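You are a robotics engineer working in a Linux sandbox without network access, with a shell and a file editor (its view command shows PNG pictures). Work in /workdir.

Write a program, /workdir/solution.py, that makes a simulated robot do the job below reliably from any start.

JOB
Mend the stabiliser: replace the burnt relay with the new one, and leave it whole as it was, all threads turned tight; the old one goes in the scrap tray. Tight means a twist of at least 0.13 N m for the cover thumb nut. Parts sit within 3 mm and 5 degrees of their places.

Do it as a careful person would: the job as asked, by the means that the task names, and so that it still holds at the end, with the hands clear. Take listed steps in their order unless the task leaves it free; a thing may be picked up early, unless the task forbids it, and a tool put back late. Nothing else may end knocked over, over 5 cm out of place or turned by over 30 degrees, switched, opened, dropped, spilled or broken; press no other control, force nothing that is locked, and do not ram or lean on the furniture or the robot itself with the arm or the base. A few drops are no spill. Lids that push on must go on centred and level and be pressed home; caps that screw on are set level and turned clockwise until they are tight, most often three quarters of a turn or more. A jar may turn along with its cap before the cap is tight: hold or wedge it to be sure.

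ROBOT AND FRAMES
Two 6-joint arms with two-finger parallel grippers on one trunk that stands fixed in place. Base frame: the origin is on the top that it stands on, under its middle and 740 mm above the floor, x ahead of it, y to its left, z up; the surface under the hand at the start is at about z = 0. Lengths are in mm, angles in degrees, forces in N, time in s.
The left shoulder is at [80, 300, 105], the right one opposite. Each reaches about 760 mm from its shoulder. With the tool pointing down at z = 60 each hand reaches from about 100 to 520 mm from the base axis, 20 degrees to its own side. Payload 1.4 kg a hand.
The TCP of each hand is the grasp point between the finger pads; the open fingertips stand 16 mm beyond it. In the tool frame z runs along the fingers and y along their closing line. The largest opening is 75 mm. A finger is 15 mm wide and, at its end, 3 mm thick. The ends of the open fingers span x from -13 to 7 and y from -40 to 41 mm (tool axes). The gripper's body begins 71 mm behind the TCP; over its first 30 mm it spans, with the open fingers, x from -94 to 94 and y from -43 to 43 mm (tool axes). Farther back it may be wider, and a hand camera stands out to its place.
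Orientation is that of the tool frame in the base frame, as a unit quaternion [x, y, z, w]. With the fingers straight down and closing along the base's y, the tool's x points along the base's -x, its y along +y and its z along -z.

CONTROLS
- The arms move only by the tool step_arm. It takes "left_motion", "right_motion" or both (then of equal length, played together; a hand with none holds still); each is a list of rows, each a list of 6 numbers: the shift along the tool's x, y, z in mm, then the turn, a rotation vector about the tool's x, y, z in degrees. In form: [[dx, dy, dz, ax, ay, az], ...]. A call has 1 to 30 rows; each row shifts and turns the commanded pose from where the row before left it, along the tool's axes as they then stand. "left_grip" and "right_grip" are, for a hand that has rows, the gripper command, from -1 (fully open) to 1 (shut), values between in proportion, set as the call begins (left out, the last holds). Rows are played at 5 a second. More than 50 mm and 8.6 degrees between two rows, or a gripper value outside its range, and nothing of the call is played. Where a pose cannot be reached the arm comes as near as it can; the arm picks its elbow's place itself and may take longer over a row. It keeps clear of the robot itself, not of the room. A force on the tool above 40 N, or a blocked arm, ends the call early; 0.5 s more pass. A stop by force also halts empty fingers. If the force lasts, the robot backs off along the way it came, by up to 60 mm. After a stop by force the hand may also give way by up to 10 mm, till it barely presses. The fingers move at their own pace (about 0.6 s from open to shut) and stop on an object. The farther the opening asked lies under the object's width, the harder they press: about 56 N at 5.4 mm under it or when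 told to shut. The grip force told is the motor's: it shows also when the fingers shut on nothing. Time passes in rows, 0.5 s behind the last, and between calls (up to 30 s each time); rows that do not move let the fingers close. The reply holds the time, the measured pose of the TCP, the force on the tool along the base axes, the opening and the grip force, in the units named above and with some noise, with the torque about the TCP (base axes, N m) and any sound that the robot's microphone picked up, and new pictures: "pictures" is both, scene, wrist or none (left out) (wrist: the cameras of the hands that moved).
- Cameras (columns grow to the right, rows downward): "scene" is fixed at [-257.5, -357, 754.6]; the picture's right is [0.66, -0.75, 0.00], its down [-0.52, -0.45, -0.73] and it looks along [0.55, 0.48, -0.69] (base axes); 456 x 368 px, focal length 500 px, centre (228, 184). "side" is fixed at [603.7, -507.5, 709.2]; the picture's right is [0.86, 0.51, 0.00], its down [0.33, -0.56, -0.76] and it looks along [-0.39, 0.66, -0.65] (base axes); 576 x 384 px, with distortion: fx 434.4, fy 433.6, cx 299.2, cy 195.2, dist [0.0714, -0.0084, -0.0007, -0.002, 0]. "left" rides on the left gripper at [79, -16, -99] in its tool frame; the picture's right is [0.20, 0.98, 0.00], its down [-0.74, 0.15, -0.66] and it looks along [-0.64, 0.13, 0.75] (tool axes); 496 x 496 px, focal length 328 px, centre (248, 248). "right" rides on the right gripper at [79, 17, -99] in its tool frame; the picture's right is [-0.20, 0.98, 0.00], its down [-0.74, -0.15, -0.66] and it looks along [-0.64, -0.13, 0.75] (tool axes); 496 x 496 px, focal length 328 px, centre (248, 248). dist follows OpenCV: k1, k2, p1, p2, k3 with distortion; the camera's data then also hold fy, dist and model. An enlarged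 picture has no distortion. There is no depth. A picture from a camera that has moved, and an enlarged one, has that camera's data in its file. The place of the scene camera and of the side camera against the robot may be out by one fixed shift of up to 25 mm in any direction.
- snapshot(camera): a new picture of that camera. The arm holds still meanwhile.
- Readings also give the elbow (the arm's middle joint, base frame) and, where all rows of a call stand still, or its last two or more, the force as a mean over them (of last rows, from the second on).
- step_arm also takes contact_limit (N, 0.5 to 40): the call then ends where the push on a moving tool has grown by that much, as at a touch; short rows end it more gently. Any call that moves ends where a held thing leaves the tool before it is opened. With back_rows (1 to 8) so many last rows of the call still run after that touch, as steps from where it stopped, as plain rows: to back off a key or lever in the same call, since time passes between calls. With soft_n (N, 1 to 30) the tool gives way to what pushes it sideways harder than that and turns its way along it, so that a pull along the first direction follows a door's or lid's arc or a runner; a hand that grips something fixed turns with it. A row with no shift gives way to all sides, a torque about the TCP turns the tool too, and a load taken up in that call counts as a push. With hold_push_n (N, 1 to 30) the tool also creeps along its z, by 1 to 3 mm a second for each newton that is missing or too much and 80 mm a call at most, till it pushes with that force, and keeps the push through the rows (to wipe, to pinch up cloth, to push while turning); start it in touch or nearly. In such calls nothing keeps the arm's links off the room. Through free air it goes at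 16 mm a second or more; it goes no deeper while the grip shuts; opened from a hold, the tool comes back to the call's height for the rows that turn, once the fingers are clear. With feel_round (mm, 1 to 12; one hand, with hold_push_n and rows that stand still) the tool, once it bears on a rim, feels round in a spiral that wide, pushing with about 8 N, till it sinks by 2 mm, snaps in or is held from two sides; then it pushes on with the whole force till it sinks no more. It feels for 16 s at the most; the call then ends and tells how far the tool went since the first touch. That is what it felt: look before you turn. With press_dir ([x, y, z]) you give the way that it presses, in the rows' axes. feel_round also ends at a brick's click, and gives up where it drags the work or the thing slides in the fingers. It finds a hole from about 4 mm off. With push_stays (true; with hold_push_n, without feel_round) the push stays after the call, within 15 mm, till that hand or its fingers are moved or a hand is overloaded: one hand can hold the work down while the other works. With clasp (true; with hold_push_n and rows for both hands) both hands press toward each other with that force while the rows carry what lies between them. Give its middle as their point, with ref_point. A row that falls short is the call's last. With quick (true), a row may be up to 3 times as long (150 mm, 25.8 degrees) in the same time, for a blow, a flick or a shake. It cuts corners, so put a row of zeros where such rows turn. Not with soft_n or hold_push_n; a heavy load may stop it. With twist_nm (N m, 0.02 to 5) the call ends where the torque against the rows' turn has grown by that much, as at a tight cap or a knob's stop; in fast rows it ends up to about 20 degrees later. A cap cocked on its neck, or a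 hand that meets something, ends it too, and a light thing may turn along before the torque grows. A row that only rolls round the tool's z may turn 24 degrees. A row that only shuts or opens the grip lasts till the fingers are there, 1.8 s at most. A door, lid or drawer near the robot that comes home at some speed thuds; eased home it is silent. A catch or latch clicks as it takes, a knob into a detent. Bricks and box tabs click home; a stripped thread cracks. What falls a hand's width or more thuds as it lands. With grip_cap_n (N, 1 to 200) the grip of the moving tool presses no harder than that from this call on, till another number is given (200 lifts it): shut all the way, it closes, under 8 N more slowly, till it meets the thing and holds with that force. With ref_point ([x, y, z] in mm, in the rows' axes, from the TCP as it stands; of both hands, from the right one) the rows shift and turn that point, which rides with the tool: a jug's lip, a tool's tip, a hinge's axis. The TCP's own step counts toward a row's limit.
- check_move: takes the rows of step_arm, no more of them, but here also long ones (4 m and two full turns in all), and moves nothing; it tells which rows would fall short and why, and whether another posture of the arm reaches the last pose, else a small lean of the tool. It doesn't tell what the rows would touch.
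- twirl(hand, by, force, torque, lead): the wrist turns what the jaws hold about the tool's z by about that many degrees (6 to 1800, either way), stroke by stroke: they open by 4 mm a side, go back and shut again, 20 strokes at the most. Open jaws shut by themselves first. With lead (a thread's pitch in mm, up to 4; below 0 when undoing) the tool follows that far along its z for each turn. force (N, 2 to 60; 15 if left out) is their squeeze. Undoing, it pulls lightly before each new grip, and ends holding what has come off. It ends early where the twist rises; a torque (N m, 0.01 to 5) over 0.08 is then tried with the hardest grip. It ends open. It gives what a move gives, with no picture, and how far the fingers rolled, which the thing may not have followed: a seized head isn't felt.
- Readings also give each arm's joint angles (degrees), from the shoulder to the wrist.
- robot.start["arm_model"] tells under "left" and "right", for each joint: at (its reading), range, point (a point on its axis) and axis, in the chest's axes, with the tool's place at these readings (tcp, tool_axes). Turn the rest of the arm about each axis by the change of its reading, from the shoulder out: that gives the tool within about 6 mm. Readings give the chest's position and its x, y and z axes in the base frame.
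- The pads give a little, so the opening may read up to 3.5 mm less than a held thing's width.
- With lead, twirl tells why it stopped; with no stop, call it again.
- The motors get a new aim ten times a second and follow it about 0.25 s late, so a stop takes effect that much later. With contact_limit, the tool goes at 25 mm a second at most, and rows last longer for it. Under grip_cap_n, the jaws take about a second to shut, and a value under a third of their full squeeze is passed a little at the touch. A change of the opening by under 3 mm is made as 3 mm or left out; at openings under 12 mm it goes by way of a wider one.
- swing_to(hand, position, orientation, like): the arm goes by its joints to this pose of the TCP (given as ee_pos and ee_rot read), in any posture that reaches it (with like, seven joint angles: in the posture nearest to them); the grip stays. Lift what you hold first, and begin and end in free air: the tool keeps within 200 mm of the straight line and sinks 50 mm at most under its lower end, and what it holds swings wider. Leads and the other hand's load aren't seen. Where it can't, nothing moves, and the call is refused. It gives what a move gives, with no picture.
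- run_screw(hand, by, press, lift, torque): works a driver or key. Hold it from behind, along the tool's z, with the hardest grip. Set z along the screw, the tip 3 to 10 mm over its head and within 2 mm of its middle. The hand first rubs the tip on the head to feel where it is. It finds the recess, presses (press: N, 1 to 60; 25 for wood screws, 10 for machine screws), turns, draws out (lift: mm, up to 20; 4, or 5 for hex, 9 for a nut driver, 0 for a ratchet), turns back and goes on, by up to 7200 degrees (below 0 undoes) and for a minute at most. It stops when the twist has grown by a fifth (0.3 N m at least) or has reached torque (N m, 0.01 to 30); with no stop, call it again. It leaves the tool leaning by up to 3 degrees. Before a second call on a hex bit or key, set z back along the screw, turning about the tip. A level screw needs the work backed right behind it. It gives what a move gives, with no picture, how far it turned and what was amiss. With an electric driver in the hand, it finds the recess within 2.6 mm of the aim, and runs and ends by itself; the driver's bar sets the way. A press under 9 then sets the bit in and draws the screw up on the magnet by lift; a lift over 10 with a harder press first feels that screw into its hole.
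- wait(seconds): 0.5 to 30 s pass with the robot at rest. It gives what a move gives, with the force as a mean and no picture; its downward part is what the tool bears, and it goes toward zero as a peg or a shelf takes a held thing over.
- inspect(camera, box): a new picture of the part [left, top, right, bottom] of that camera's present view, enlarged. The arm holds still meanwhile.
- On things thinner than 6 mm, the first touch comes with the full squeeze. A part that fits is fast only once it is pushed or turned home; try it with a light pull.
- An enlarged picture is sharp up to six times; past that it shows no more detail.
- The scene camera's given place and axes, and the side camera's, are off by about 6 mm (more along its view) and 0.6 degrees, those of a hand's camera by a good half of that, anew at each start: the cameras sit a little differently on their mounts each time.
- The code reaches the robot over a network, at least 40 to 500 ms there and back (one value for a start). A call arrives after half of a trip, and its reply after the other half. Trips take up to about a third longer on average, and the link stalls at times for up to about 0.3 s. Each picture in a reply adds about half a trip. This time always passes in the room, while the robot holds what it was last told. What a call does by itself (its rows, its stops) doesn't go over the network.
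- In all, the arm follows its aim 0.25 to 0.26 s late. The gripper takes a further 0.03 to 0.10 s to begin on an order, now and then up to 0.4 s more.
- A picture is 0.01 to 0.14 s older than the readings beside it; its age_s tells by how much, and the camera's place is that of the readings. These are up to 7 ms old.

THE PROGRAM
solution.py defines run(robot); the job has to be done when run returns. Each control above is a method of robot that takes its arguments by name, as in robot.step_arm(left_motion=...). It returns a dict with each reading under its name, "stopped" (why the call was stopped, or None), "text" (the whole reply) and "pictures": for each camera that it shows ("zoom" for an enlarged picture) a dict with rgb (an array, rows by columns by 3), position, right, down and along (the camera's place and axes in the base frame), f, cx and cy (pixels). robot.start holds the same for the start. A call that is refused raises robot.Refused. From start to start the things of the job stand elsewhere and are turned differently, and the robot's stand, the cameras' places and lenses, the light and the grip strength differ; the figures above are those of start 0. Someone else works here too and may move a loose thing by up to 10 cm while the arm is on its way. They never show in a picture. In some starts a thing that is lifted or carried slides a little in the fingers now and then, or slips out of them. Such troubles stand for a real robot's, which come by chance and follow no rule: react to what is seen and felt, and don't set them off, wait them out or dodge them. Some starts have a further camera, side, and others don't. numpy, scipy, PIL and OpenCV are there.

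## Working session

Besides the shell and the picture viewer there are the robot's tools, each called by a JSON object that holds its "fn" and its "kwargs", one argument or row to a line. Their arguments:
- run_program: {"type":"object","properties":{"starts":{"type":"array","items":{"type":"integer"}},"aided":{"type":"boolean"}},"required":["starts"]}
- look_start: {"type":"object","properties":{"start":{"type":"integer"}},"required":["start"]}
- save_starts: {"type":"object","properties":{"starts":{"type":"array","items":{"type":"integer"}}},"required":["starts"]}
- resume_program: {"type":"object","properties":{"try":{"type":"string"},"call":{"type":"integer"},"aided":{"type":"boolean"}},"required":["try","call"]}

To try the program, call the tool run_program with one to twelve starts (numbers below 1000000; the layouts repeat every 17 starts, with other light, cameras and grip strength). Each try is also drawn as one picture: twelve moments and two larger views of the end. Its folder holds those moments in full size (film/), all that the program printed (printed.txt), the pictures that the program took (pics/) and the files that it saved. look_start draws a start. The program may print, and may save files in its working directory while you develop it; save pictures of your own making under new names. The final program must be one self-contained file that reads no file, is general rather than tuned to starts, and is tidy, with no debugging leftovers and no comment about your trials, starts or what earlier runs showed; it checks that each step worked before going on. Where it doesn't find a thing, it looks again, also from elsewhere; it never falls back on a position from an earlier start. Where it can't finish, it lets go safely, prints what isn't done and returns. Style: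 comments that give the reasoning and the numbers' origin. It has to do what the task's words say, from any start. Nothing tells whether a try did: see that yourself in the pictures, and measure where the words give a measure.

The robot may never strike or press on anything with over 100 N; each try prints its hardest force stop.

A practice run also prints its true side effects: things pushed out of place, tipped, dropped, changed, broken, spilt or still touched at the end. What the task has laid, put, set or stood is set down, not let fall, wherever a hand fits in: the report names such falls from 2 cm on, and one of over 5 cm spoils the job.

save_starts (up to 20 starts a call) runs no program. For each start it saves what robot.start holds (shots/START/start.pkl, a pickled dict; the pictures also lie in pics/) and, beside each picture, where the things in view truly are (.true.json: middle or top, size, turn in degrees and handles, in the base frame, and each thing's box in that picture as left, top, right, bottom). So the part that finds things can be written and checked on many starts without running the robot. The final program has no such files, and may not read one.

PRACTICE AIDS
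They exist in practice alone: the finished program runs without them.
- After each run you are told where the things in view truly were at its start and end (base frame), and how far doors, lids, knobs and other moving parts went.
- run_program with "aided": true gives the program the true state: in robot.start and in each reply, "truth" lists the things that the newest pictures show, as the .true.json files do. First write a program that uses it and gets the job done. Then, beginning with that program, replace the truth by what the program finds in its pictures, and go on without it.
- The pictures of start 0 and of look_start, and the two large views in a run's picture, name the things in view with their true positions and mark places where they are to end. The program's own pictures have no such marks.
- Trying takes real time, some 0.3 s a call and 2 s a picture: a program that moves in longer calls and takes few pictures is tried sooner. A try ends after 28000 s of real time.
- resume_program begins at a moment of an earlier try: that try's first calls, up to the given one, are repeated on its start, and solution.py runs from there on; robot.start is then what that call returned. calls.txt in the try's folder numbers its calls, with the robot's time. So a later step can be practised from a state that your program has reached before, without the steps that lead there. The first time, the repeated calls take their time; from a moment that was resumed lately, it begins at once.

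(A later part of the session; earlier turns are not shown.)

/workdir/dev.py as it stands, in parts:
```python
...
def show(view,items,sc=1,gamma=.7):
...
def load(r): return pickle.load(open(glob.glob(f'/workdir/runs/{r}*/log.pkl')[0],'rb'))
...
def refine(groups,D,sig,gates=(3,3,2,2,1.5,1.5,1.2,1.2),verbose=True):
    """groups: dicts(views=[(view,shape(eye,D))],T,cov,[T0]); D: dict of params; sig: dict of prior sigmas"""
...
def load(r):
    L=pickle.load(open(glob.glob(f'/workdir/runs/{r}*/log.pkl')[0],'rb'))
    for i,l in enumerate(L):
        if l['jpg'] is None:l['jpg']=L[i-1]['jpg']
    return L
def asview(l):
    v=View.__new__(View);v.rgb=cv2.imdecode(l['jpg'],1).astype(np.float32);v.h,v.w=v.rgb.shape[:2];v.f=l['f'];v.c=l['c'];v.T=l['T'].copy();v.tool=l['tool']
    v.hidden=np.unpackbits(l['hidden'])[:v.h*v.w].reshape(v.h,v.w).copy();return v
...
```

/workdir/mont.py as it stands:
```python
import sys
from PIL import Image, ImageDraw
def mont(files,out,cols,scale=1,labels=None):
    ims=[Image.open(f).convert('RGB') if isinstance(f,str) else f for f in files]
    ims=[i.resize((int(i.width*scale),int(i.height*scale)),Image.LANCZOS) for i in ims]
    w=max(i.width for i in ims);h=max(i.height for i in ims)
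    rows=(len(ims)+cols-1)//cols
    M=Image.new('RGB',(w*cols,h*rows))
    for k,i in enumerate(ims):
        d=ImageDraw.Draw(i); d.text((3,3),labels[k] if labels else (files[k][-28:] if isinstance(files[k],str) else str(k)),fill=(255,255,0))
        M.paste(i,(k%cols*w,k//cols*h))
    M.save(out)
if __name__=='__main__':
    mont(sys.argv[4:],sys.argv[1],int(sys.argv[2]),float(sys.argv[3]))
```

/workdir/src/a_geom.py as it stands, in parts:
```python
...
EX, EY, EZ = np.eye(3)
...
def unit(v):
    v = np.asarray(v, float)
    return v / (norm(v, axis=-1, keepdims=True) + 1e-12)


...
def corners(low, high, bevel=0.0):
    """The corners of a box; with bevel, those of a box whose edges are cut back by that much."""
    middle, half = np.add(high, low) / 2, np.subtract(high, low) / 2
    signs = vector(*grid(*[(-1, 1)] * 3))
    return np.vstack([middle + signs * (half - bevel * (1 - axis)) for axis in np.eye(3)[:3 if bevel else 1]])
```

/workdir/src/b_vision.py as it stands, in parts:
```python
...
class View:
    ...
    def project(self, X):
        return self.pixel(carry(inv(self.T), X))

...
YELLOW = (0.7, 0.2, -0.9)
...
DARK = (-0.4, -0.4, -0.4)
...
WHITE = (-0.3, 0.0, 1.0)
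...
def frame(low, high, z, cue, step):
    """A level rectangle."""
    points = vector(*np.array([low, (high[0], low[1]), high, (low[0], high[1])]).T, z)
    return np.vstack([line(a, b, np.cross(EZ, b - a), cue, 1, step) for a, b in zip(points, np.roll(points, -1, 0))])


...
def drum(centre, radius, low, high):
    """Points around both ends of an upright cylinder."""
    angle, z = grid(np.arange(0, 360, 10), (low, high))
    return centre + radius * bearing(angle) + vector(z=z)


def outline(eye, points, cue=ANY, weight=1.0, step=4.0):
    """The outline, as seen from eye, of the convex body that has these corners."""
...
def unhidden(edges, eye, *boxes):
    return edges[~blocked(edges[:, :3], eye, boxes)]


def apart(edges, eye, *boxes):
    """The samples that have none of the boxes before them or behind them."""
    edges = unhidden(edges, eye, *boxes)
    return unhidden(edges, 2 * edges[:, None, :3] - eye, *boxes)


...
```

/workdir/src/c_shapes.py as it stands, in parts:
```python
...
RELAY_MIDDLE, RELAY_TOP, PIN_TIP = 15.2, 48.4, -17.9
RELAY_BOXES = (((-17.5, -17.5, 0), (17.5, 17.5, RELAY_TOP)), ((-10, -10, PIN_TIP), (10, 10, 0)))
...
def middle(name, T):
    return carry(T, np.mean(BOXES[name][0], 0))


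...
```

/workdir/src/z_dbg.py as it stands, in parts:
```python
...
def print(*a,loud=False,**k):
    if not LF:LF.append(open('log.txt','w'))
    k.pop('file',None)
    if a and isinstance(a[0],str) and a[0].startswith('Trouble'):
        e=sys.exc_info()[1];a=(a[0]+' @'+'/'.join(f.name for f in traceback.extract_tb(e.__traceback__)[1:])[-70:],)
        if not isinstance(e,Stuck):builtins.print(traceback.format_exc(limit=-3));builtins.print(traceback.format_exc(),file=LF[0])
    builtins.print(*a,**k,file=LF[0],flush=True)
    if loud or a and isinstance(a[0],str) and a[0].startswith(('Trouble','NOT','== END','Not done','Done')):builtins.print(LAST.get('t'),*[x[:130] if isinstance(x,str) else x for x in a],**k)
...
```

```bash
cd /workdir; python3 dev.py 040_start54 166 167 168 169 170 172 175 193; cp v/a.png v/b.png; python3 dev.py 040_start58 148 149 166 167 168 169 170 171
```

```text
(no output)
```

View /workdir/v/b.png

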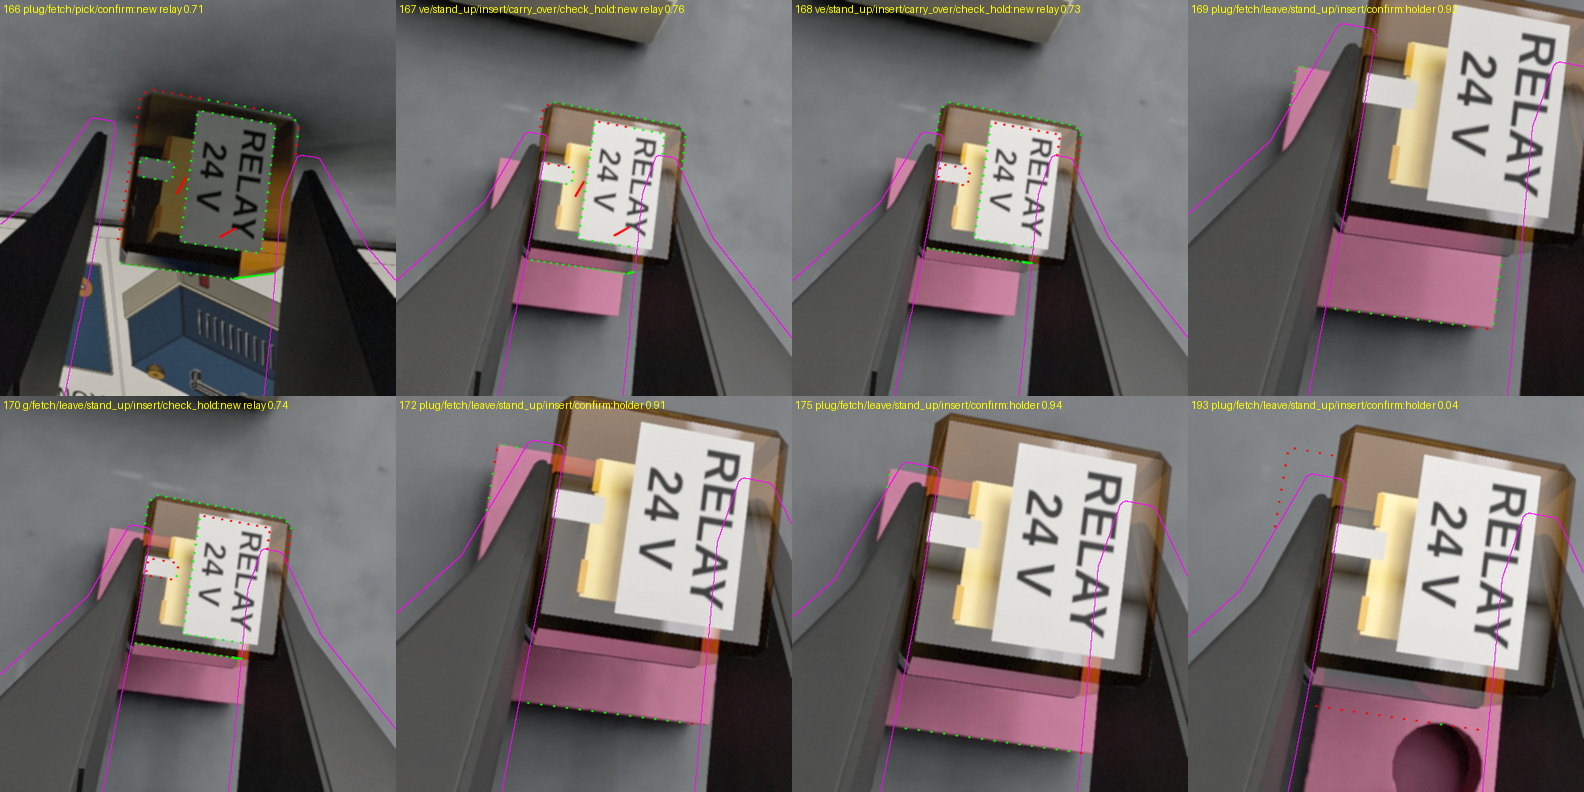

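View /workdir/v/a.png

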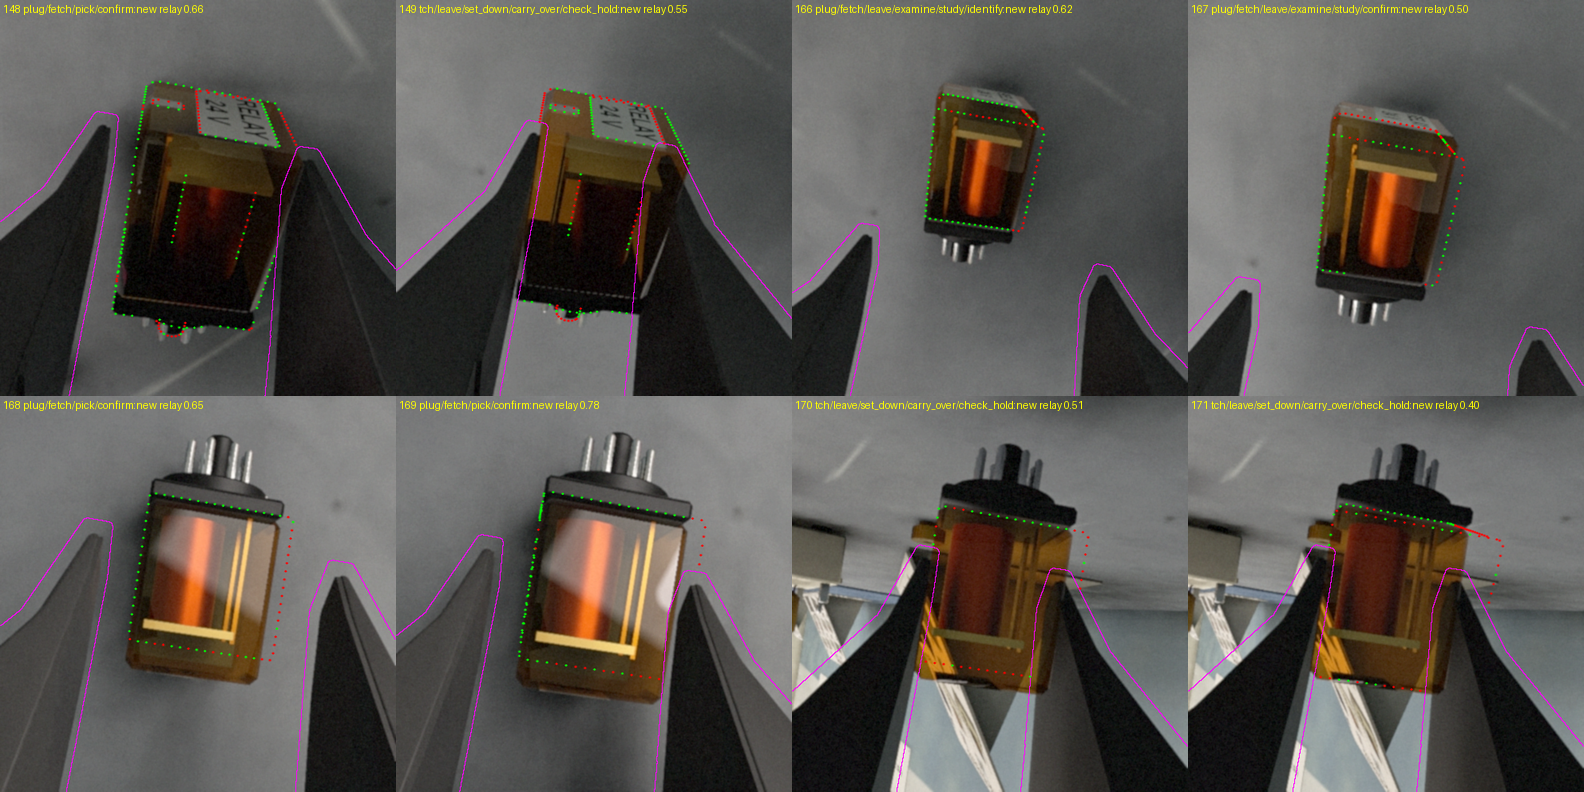

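```bash
cd /workdir; cat > x/r1.py <<'EOF'
from dev import *
ims=[];lab=[]
for r,i in [('040_start54',167),('040_start58',148),('040_start58',149),('040_start54',345),('040_start54',343),('040_start54',266)]:
    l=load(r)[i];v=asview(l);im=show(v,[(lambda e:l['edges'].astype(float),l['fit'])],2.4)
    c=(v.project(middle('new relay',l['fit']))*2.4).astype(int)
    ims.append(im.crop((c[0]-330,c[1]-400,c[0]+330,c[1]+360)));lab.append(f'{r} {i}')
mont(ims,'v/a.png',3,1,lab)
EOF
python3 -c "exec(open('x/r1.py').read())"
```

```text
(no output)
```

View /workdir/v/a.png

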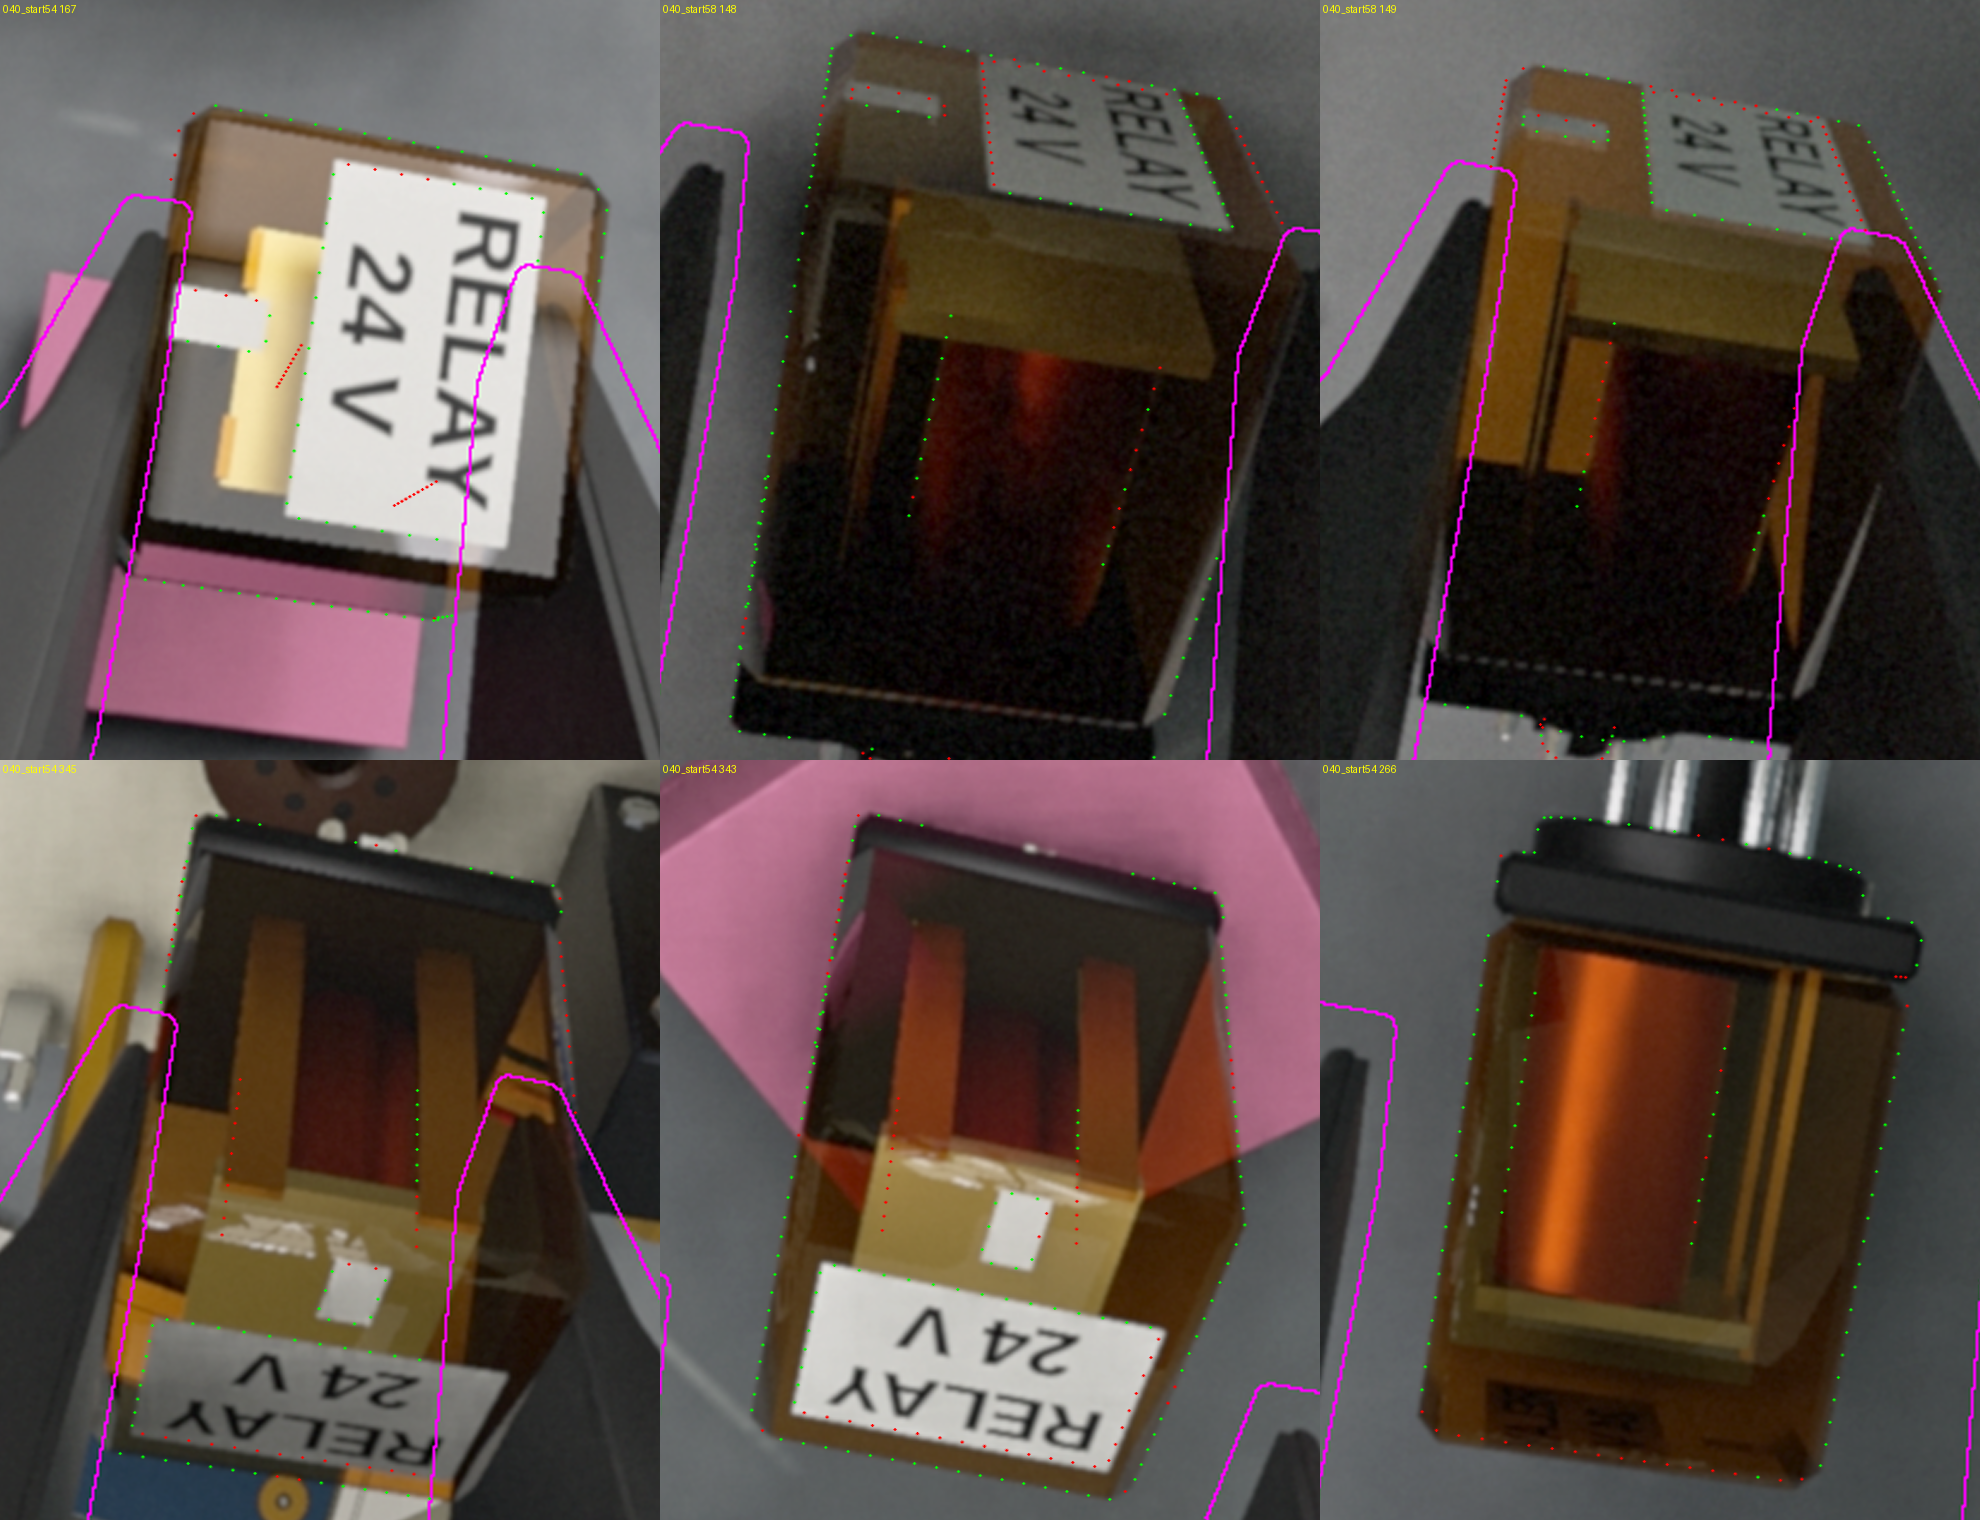

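```bash
cd /workdir; cat > x/r2.py <<'EOF'
from dev import *
def shp(eye,D):
    c,t,f,fh,b,bh,s,tip=[D[k] for k in 'c t f fh b bh s tip'.split()]
    flange_box, case_box = ((-17.4, -17.4, 0), (17.4, 17.4, 4.4)), ((-17.5, -17.5, 4.4), RELAY_BOXES[0][1])
    plug_boxes = ((-14.5, -8, -4), (14.5, 8, 0)), ((-8, -14.5, -4), (8, 14.5, 0)), RELAY_BOXES[1]
    case = outline(eye, corners((-c,-c,0),(c,c,t), D['bev']), YELLOW, 1, 2)
    flange = outline(eye, corners((-f,-f,0),(f,f,fh), 0.6), DARK, 1, 2)
    boss = outline(eye, drum(0, b, -bh, 0), DARK, 1, 2)
    spigot = outline(eye, drum(0, s, -tip, -4), DARK, 1, 1.2)
    rows = [case[case[:, 2] > 6], unhidden(flange[flange[:, 2] >= 2], eye, case_box),
            apart(unhidden(flange[flange[:, 2] < 2], eye, case_box), eye, *plug_boxes),
            apart(np.vstack([boss[boss[:, 2] < -0.3], spigot[spigot[:, 2] < -15]]), eye, flange_box, case_box)]
    if unit(eye - RELAY_TOP * EZ)[2] > 0.2:
        rows += [frame((D['m0'],-D['m2']),(D['m1'],D['m2']), D['lz'], WHITE, 2.0),frame((D['l0'],-D['l2']),(D['l1'],D['l2']), D['lz'], WHITE, 2.0)]
    return np.vstack(rows)
G=[]
for d in sorted(glob.glob('runs/039*')+glob.glob('runs/040*')):
    r=d.split('/')[1];L=load(r);n=0
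    for l in L:
        if l['tag'].endswith('confirm:new relay') and l.get('quality',0)>.66 and l['count']>120 and l['tool'] is not None and n<5:
            n+=1;G.append(dict(views=[(asview(l),shp)],T=l['fit'].copy(),cov=np.diag(np.square([.7,.7,.7,.7,.7,.7]))))
print(len(G))
D=dict(c=17.5,t=48.4,f=17.4,fh=4.4,b=14.7,bh=3.9,s=3.7,tip=17.9,bev=1.9,m0=-15.5,m1=-8.5,m2=2,l0=-5.2,l1=11.8,l2=14,lz=48.4)
D=refine(G,D,{k:.5 for k in D if k!='f'},gates=(3,3,2,2,1.5))
EOF
python3 -c "exec(open('x/r2.py').read())"
```

```text
90
rms 0.261 c=17.46(0.01) t=48.58(0.03) fh=4.47(0.03) b=14.68(0.03) bh=4.01(0.03) s=3.66(0.02) tip=17.87(0.03) bev=2.02(0.03) m0=-16.02(0.03) m1=-8.93(0.03) m2=2.05(0.02) l0=-5.53(0.02) l1=11.55(0.02) l2=14.04(0.02) lz=48.99(0.03)
```

```bash
cd /workdir && ls && wc -l src/*.py && cat src/a_geom.py src/b_vision.py
```

```text
__pycache__
dev.py
ed.py
kin.py
mk.sh
mont.py
off.py
old
pics
runs
shots
sm.sh
solution.py
src
start0
v
viz.py
x
    94 src/a_geom.py
   263 src/b_vision.py
   189 src/c_shapes.py
    69 src/d_chain.py
   101 src/e_room.py
   442 src/f_arm.py
   295 src/g_eyes.py
   243 src/h_hands.py
   352 src/k_job.py
   105 src/z_dbg.py
  2153 total
import cv2
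import numpy as np
from scipy import ndimage
from scipy.optimize import least_squares
from scipy.spatial.transform import Rotation

# ---------------------------------------------------------------- geometry
# Poses are 4 x 4 matrices, lengths are in mm and angles in degrees. Most of these helpers also
# take whole arrays, so that thousands of poses can be weighed at once.

EX, EY, EZ = np.eye(3)
norm, inv = np.linalg.norm, np.linalg.inv


def unit(v):
    v = np.asarray(v, float)
    return v / (norm(v, axis=-1, keepdims=True) + 1e-12)


def vector(x=0.0, y=0.0, z=0.0):
    return np.stack(np.broadcast_arrays(x, y, z), -1).astype(float)


def grid(*axes):
    """Every combination of the values, as one flat array for each axis."""
    return [a.ravel().astype(float) for a in np.meshgrid(*axes, indexing="ij")]


def turn(v):
    v = np.radians(np.asarray(v, float))
    return Rotation.from_rotvec(v.reshape(-1, 3)).as_matrix().reshape(v.shape + (3,))


def rotvec(R):
    R = np.asarray(R)[..., :3, :3]
    return np.degrees(Rotation.from_matrix(R.reshape(-1, 3, 3)).as_rotvec()).reshape(R.shape[:-1])


def pose(p=(0, 0, 0), R=np.eye(3)):
    p, R = np.asarray(p, float), np.asarray(R)[..., :3, :3]
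    T = np.zeros(np.broadcast_shapes(p.shape[:-1], R.shape[:-2]) + (4, 4))
    T[..., :3, :3], T[..., :3, 3], T[..., 3, 3] = R, p, 1
    return T


def place(T):
    return T[..., :3, 3]


def shift(x=0.0, y=0.0, z=0.0):
    return pose(vector(x, y, z))


def spin(x=0.0, y=0.0, z=0.0):
    return pose(R=turn(vector(x, y, z)))


def screw(d):
    """The pose with the shift d[:3] and the rotation vector d[3:]."""
    d = np.asarray(d, float)
    return pose(d[..., :3], turn(d[..., 3:]))


def unscrew(T):
    return np.concatenate([place(T), rotvec(T)], -1)


def carry(T, X):
    X = np.asarray(X, float)
    return X @ np.swapaxes(T[..., :3, :3], -1, -2) + (T[..., None, :3, 3] if X.ndim > 1 else place(T))


def heading(v):
    return np.degrees(np.arctan2(v[..., 1], v[..., 0]))


def bearing(angle):
    return vector(np.cos(np.radians(angle)), np.sin(np.radians(angle)))


def wrap(angle, period=360.0):
    return (angle + period / 2) % period - period / 2


def between(a, b):
    return np.degrees(np.arccos(np.clip((unit(a) * unit(b)).sum(-1), -1, 1)))


def corners(low, high, bevel=0.0):
    """The corners of a box; with bevel, those of a box whose edges are cut back by that much."""
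    middle, half = np.add(high, low) / 2, np.subtract(high, low) / 2
    signs = vector(*grid(*[(-1, 1)] * 3))
    return np.vstack([middle + signs * (half - bevel * (1 - axis)) for axis in np.eye(3)[:3 if bevel else 1]])


# ------------------------------------------------------- pictures and edges

class View:
    """A picture with its pinhole camera; T takes camera axes to the base frame."""

    def __init__(self, picture):
        self.rgb = cv2.GaussianBlur(picture["rgb"].astype(np.float32), (0, 0), 0.6)
        self.h, self.w = self.rgb.shape[:2]
        self.f = picture["f"]
        # The given centre counts from the picture's corner, numpy from the first pixel's middle.
        self.c = np.array([picture["cx"], picture["cy"]]) - 0.5
        if picture.get("dist") is not None:
            K = np.array([[self.f, 0, self.c[0]], [0, picture.get("fy", self.f), self.c[1]], [0, 0, 1]])
            square = K.copy()
            square[1, 1] = self.f
            self.rgb = cv2.undistort(self.rgb, K, np.array(picture["dist"], float), None, square)
        axes = np.array([picture["right"], picture["down"], picture["along"]], float).T
        self.T = pose(picture["position"], Rotation.from_matrix(axes).as_matrix())
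        self.hidden = np.zeros((self.h, self.w), np.uint8)

    def pixel(self, Xc):
        return Xc[..., :2] / np.maximum(Xc[..., 2:], 1e-3) * self.f + self.c

    def project(self, X):
        return self.pixel(carry(inv(self.T), X))

    def ray(self, uv):
        d = (np.asarray(uv, float) - self.c) / self.f
        return np.concatenate([d, np.ones(d.shape[:-1] + (1,))], -1) @ self.T[:3, :3].T

    def on_level(self, uv, z):
        d = self.ray(uv)
        return self.T[:3, 3] + d * ((z - self.T[2, 3]) / np.minimum(d[..., 2:], -1e-6))

    def shows(self, uv, margin=2):
        u, v = uv[..., 0], uv[..., 1]
        ok = (u > margin) & (v > margin) & (u < self.w - 1 - margin) & (v < self.h - 1 - margin)
        return ok & (self.hidden[np.clip(v, 0, self.h - 1).astype(int), np.clip(u, 0, self.w - 1).astype(int)] == 0)

    def hide(self, X):
        """Marks what lies within the outline of the points X, or within a third of a degree of it."""
        outline = cv2.convexHull(np.int32(np.clip(self.project(X), -5000, 5000)))
        cv2.fillConvexPoly(self.hidden, outline, 1)
        cv2.polylines(self.hidden, [outline], True, 1, 2 * int(self.f / 164) + 1)

    def colour(self, uv):
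        uv = np.asarray(uv, np.float32)
        flat = uv.reshape(-1, uv.shape[-2], 2) if uv.ndim > 2 else uv.reshape(-1, 1, 2)
        out = cv2.remap(self.rgb, flat[..., 0], flat[..., 1], cv2.INTER_LINEAR, borderMode=cv2.BORDER_REPLICATE)
        return out.reshape(uv.shape[:-1] + (3,))


# What an edge's inner side has more of than its outer side, as weights on the logarithms of red,
# green and blue. Ratios of colours don't change with the light's strength or the camera's cast.
ANY = (0.0, 0.0, 0.0)
BLUE = (-0.9, 0.0, 0.9)
YELLOW = (0.7, 0.2, -0.9)
RED = (1.2, -1.2, 0.0)
DARK = (-0.4, -0.4, -0.4)
LIGHT = (0.4, 0.4, 0.4)
WHITE = (-0.3, 0.0, 1.0)


def edge(points, tangents, inward, cue=ANY, weight=1.0):
    """Edge samples as rows: place, direction, a way to the inner side, colour cue, weight."""
    n = len(points)
    columns = [points, unit(tangents), unit(inward), cue]
    return np.c_[tuple(np.broadcast_to(c, (n, 3)) for c in columns) + (np.full(n, weight),)]


def line(a, b, inward=EZ, cue=ANY, weight=1.0, step=4.0):
    a, b = np.asarray(a, float), np.asarray(b, float)
    n = max(2, int(norm(b - a) / step))
    return edge(a + np.outer((np.arange(n) + 0.5) / n, b - a), b - a, inward, cue, weight)


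def frame(low, high, z, cue, step):
    """A level rectangle."""
    points = vector(*np.array([low, (high[0], low[1]), high, (low[0], high[1])]).T, z)
    return np.vstack([line(a, b, np.cross(EZ, b - a), cue, 1, step) for a, b in zip(points, np.roll(points, -1, 0))])


def ring(centre, radius, cue=ANY, weight=1.0, n=24):
    """A level circle."""
    out = bearing(np.arange(n) * 360 / n)
    return edge(centre + radius * out, np.cross(EZ, out), -out, cue, weight)


def rod(eye, centre, radius, low, high, cue=ANY, weight=1.0, step=3.0):
    """The two outlines of an upright cylinder."""
    gap = np.r_[eye[:2] - centre[:2], 0]
    angle = np.degrees(np.arccos(min(1.0, radius / max(norm(gap), 1e-6))))
    sides = [bearing(heading(gap) + s * angle) for s in (-1, 1)]
    foot = np.r_[centre[:2], 0]
    return np.vstack([line(foot + radius * s + low * EZ, foot + radius * s + high * EZ, -s, cue, weight, step)
                      for s in sides])


def block(eye, low, high, cue=ANY, weight=1.0, crease=0.5, step=4.0, skip=()):
    """The edges of a box that show from eye: outlines with the cue, creases with none.
    skip names faces, as (axis, 0 or 1), whose edges are left out."""
    corner = np.array([low, high], float)
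    faces = [(a, s) for a in range(3) for s in (0, 1)]
    seen = {(a, s): (eye[a] - corner[s, a]) * (2 * s - 1) > 0 for a, s in faces}
    rows = [np.zeros((0, 13))]
    for f in faces:
        for g in faces:
            if f[0] < g[0] and (seen[f] or seen[g]) and f not in skip and g not in skip:
                ends = corner.copy()
                ends[:, f[0]], ends[:, g[0]] = corner[f[1], f[0]], corner[g[1], g[0]]
                inward = np.eye(3)[f[0]] * (1 - 2 * f[1]) + np.eye(3)[g[0]] * (1 - 2 * g[1])
                if seen[f] != seen[g]:
                    rows.append(line(*ends, inward, cue, weight, step))
                elif crease:
                    rows.append(line(*ends, inward, ANY, weight * crease, step))
    return np.vstack(rows)


def drum(centre, radius, low, high):
    """Points around both ends of an upright cylinder."""
    angle, z = grid(np.arange(0, 360, 10), (low, high))
    return centre + radius * bearing(angle) + vector(z=z)


def outline(eye, points, cue=ANY, weight=1.0, step=4.0):
    """The outline, as seen from eye, of the convex body that has these corners."""
    middle = points.mean(0)
    flat = (points - eye) @ np.linalg.svd((middle - eye)[None])[2].T
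    loop = points[cv2.convexHull(np.float32(1000 * flat[:, 1:] / flat[:, :1]), returnPoints=False).ravel()]
    sides = np.roll(loop, -1, 0) - loop
    run = np.r_[0, np.cumsum(norm(sides, axis=1))]
    at = np.arange(step / 2, run[-1], step)
    k = np.searchsorted(run, at) - 1
    samples = loop[k] + unit(sides[k]) * (at - run[k])[:, None]
    return edge(samples, sides[k], middle - samples, cue, weight)


def blocked(points, eye, boxes):
    """Which of the points have one of the boxes (low, high) in their line of sight."""
    d = eye - points[:, None]
    d = np.where(abs(d) < 1e-9, 1e-9, d)
    low, high = np.array(boxes, float).transpose(1, 0, 2)
    a, b = (low + 0.2 - points[:, None]) / d, (high - 0.2 - points[:, None]) / d
    enter, leave = np.minimum(a, b).max(2), np.maximum(a, b).min(2)
    return ((enter < leave) & (leave > 0) & (enter < 1)).any(1)


def unhidden(edges, eye, *boxes):
    return edges[~blocked(edges[:, :3], eye, boxes)]


def apart(edges, eye, *boxes):
    """The samples that have none of the boxes before them or behind them."""
    edges = unhidden(edges, eye, *boxes)
    return unhidden(edges, 2 * edges[:, None, :3] - eye, *boxes)


def edge_profiles(view, T, edges, reach):
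    """For an object at T in camera axes: how much each sample's surroundings look like its edge,
    up to reach pixels to either side, and how the sample moves with a screw of the object."""
    X = carry(T, edges[:, :3])
    uv = view.pixel(X)
    along = view.pixel(X + 0.01 * edges[:, 3:6] @ T[:3, :3].T) - uv
    keep = (X[:, 2] > 20) & view.shows(uv) & (norm(along, axis=1) * X[:, 2] > 0.002 * view.f)
    edges, X, uv, along = edges[keep], X[keep], uv[keep], unit(along[keep])
    if not len(edges):
        return None
    normal = along[:, ::-1] * [1, -1]
    inward = view.pixel(X + 0.01 * edges[:, 6:9] @ T[:3, :3].T) - uv
    normal *= np.where((normal * inward).sum(1) < 0, -1, 1)[:, None]
    at = uv[:, None] + np.arange(-reach - 1, reach + 2)[None, :, None] * normal[:, None]
    strip = sum(view.colour(at + k * along[:, None]) for k in (-1.5, 0, 1.5)) / 3
    slope = (strip[:, 2:] - strip[:, :-2]) / 2
    # Adding 12 grey levels keeps the grain of dark parts from counting as contrast.
    contrast = slope / (ndimage.uniform_filter1d(strip, 7, axis=1)[:, 1:-1] + 12)
    cue = edges[:, None, 9:12]
    score = np.where(cue.any(2), (contrast * cue).sum(2), np.sqrt((contrast ** 2).mean(2)))
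    score = np.maximum(score, 0) * view.shows(at[:, 1:-1], 1)
    g = np.c_[normal, -(normal * X[:, :2]).sum(1) / X[:, 2]] * (view.f / X[:, 2:]) @ T[:3, :3]
    J = np.c_[g, np.cross(edges[:, :3], g) * np.pi / 180]
    return score, norm(slope, axis=2), J, edges[:, 12], uv, normal


def edge_offsets(score, steep, gate):
    """The best edge near each sample: its offset in pixels and how far it can be trusted."""
    n, width = score.shape
    rows, offsets = np.arange(n), np.arange(width) - width // 2
    strength = score / (score + 0.05)
    peak = np.zeros_like(score, bool)
    peak[:, 2:-2] = (score[:, 2:-2] >= score[:, 1:-3]) & (score[:, 2:-2] > score[:, 3:-1])
    merit = peak * strength * np.exp(-0.5 * (offsets / gate) ** 2)
    k = np.clip(merit.argmax(1), 2, width - 3)
    trust = np.where((merit.max(1) > 0) & (score[rows, k] > 0.012), strength[rows, k], 0.0)
    # The place comes from the plain slope, which doesn't lean to the darker side as contrast does.
    k = k - 1 + np.stack([steep[rows, k + i] for i in (-1, 0, 1)], 1).argmax(1)
    a, b, c = (steep[rows, k + i] for i in (-1, 0, 1))
    return offsets[k] + np.clip(0.5 * (a - c) / np.minimum(a - 2 * b + c, -1e-6), -0.7, 0.7), trust


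class Fit:
    """An object's pose T, the number of its edge samples that are in sight, the share of them that
    were found (quality), and the covariance of a screw applied in the object's own axes."""

    def __init__(self, T, count=0, quality=0.0, cov=None):
        self.T, self.count, self.quality, self.cov = T, count, quality, cov
        # A few samples may well lie on other things' edges by chance.
        self.merit = quality * min(1.0, count / 40) ** 0.5


def fit_edges(views, shape, T, spread, search=True):
    """Moves the pose T until the edges shape(eye) lie on edges in the views.
    spread holds the pose's uncertainty: six standard deviations, or their covariance."""
    spread = np.asarray(spread, float)
    cov = np.diag(spread ** 2) if spread.ndim == 1 else spread
    root = np.linalg.cholesky(cov + 1e-8 * np.eye(6))
    start = T

    def gather(reach):
        parts = []
        for view in views:
            local = inv(view.T) @ T
            parts.append(edge_profiles(view, local, shape(inv(local)[:3, 3]), reach))
        parts = [p for p in parts if p is not None]
        return [np.concatenate(c) for c in zip(*parts)] if parts else None

    found = gather(6)
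    if found is None:
        return Fit(T)
    if search:
        # The offsets are nearly linear in the screw, so thousands of poses can be scored by
        # looking up profiles taken once. The profiles get sharper as the swarm contracts.
        rng = np.random.default_rng(0)
        reach = int(np.clip(3 * np.median(norm(found[2] @ root, axis=1)) + 6, 8, 110))
        score, _, J, weight = gather(reach)[:4]
        strength, A, rows = score / (score + 0.05), J @ root, np.arange(len(J))[:, None]
        swarm = rng.normal(size=(3000, 6)) * 1.2
        for blur in np.geomspace(max(reach / 9, 1.5), 1.0, 9):
            ramp = np.exp(-0.5 * (np.arange(-int(3 * blur), int(3 * blur) + 1) / blur) ** 2)
            near = np.exp(ndimage.grey_dilation(np.log(strength + 1e-3), structure=np.log(ramp)[None]))
            near[:, [0, -1]] = 0.15
            index = np.clip(np.rint(A @ swarm.T) + reach, 0, 2 * reach).astype(int)
            merit = weight @ near[rows, index] / weight.sum() - 0.003 * (swarm ** 2).sum(1)
            elite = swarm[np.argsort(-merit)[:40]]
            jitter = np.linalg.cholesky(inv(A.T @ A / len(A) / (0.55 * blur) ** 2 + 4 * np.eye(6)))
            swarm = np.vstack([elite, np.repeat(elite, 30, 0) + rng.normal(size=(1200, 6)) @ jitter.T])
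        T = T @ screw(root @ elite[0])
    for gate in (4.0, 3.0, 2.0, 1.5, 1.5):
        found = gather(10)
        if found is None:
            return Fit(T)
        score, steep, J, weight = found[:4]
        offset, trust = edge_offsets(score, steep, gate)
        prior, step = inv(root @ root.T), np.zeros(6)
        for _ in range(5):
            # Neighbouring samples err alike, so each counts as if it were good to 1 pixel only.
            w = weight * trust / (1 + ((offset - J @ step) / (0.4 * gate)) ** 2) ** 2
            H = J.T @ (w[:, None] * J) + prior
            step = np.linalg.solve(H, J.T @ (w * offset) - prior @ unscrew(inv(start) @ T))
        T = T @ screw(step)
    good = (trust > 0) & (abs(offset - J @ step) < 1.2)
    return Fit(T, len(good), weight[good].sum() / weight.sum(), inv(H))
```

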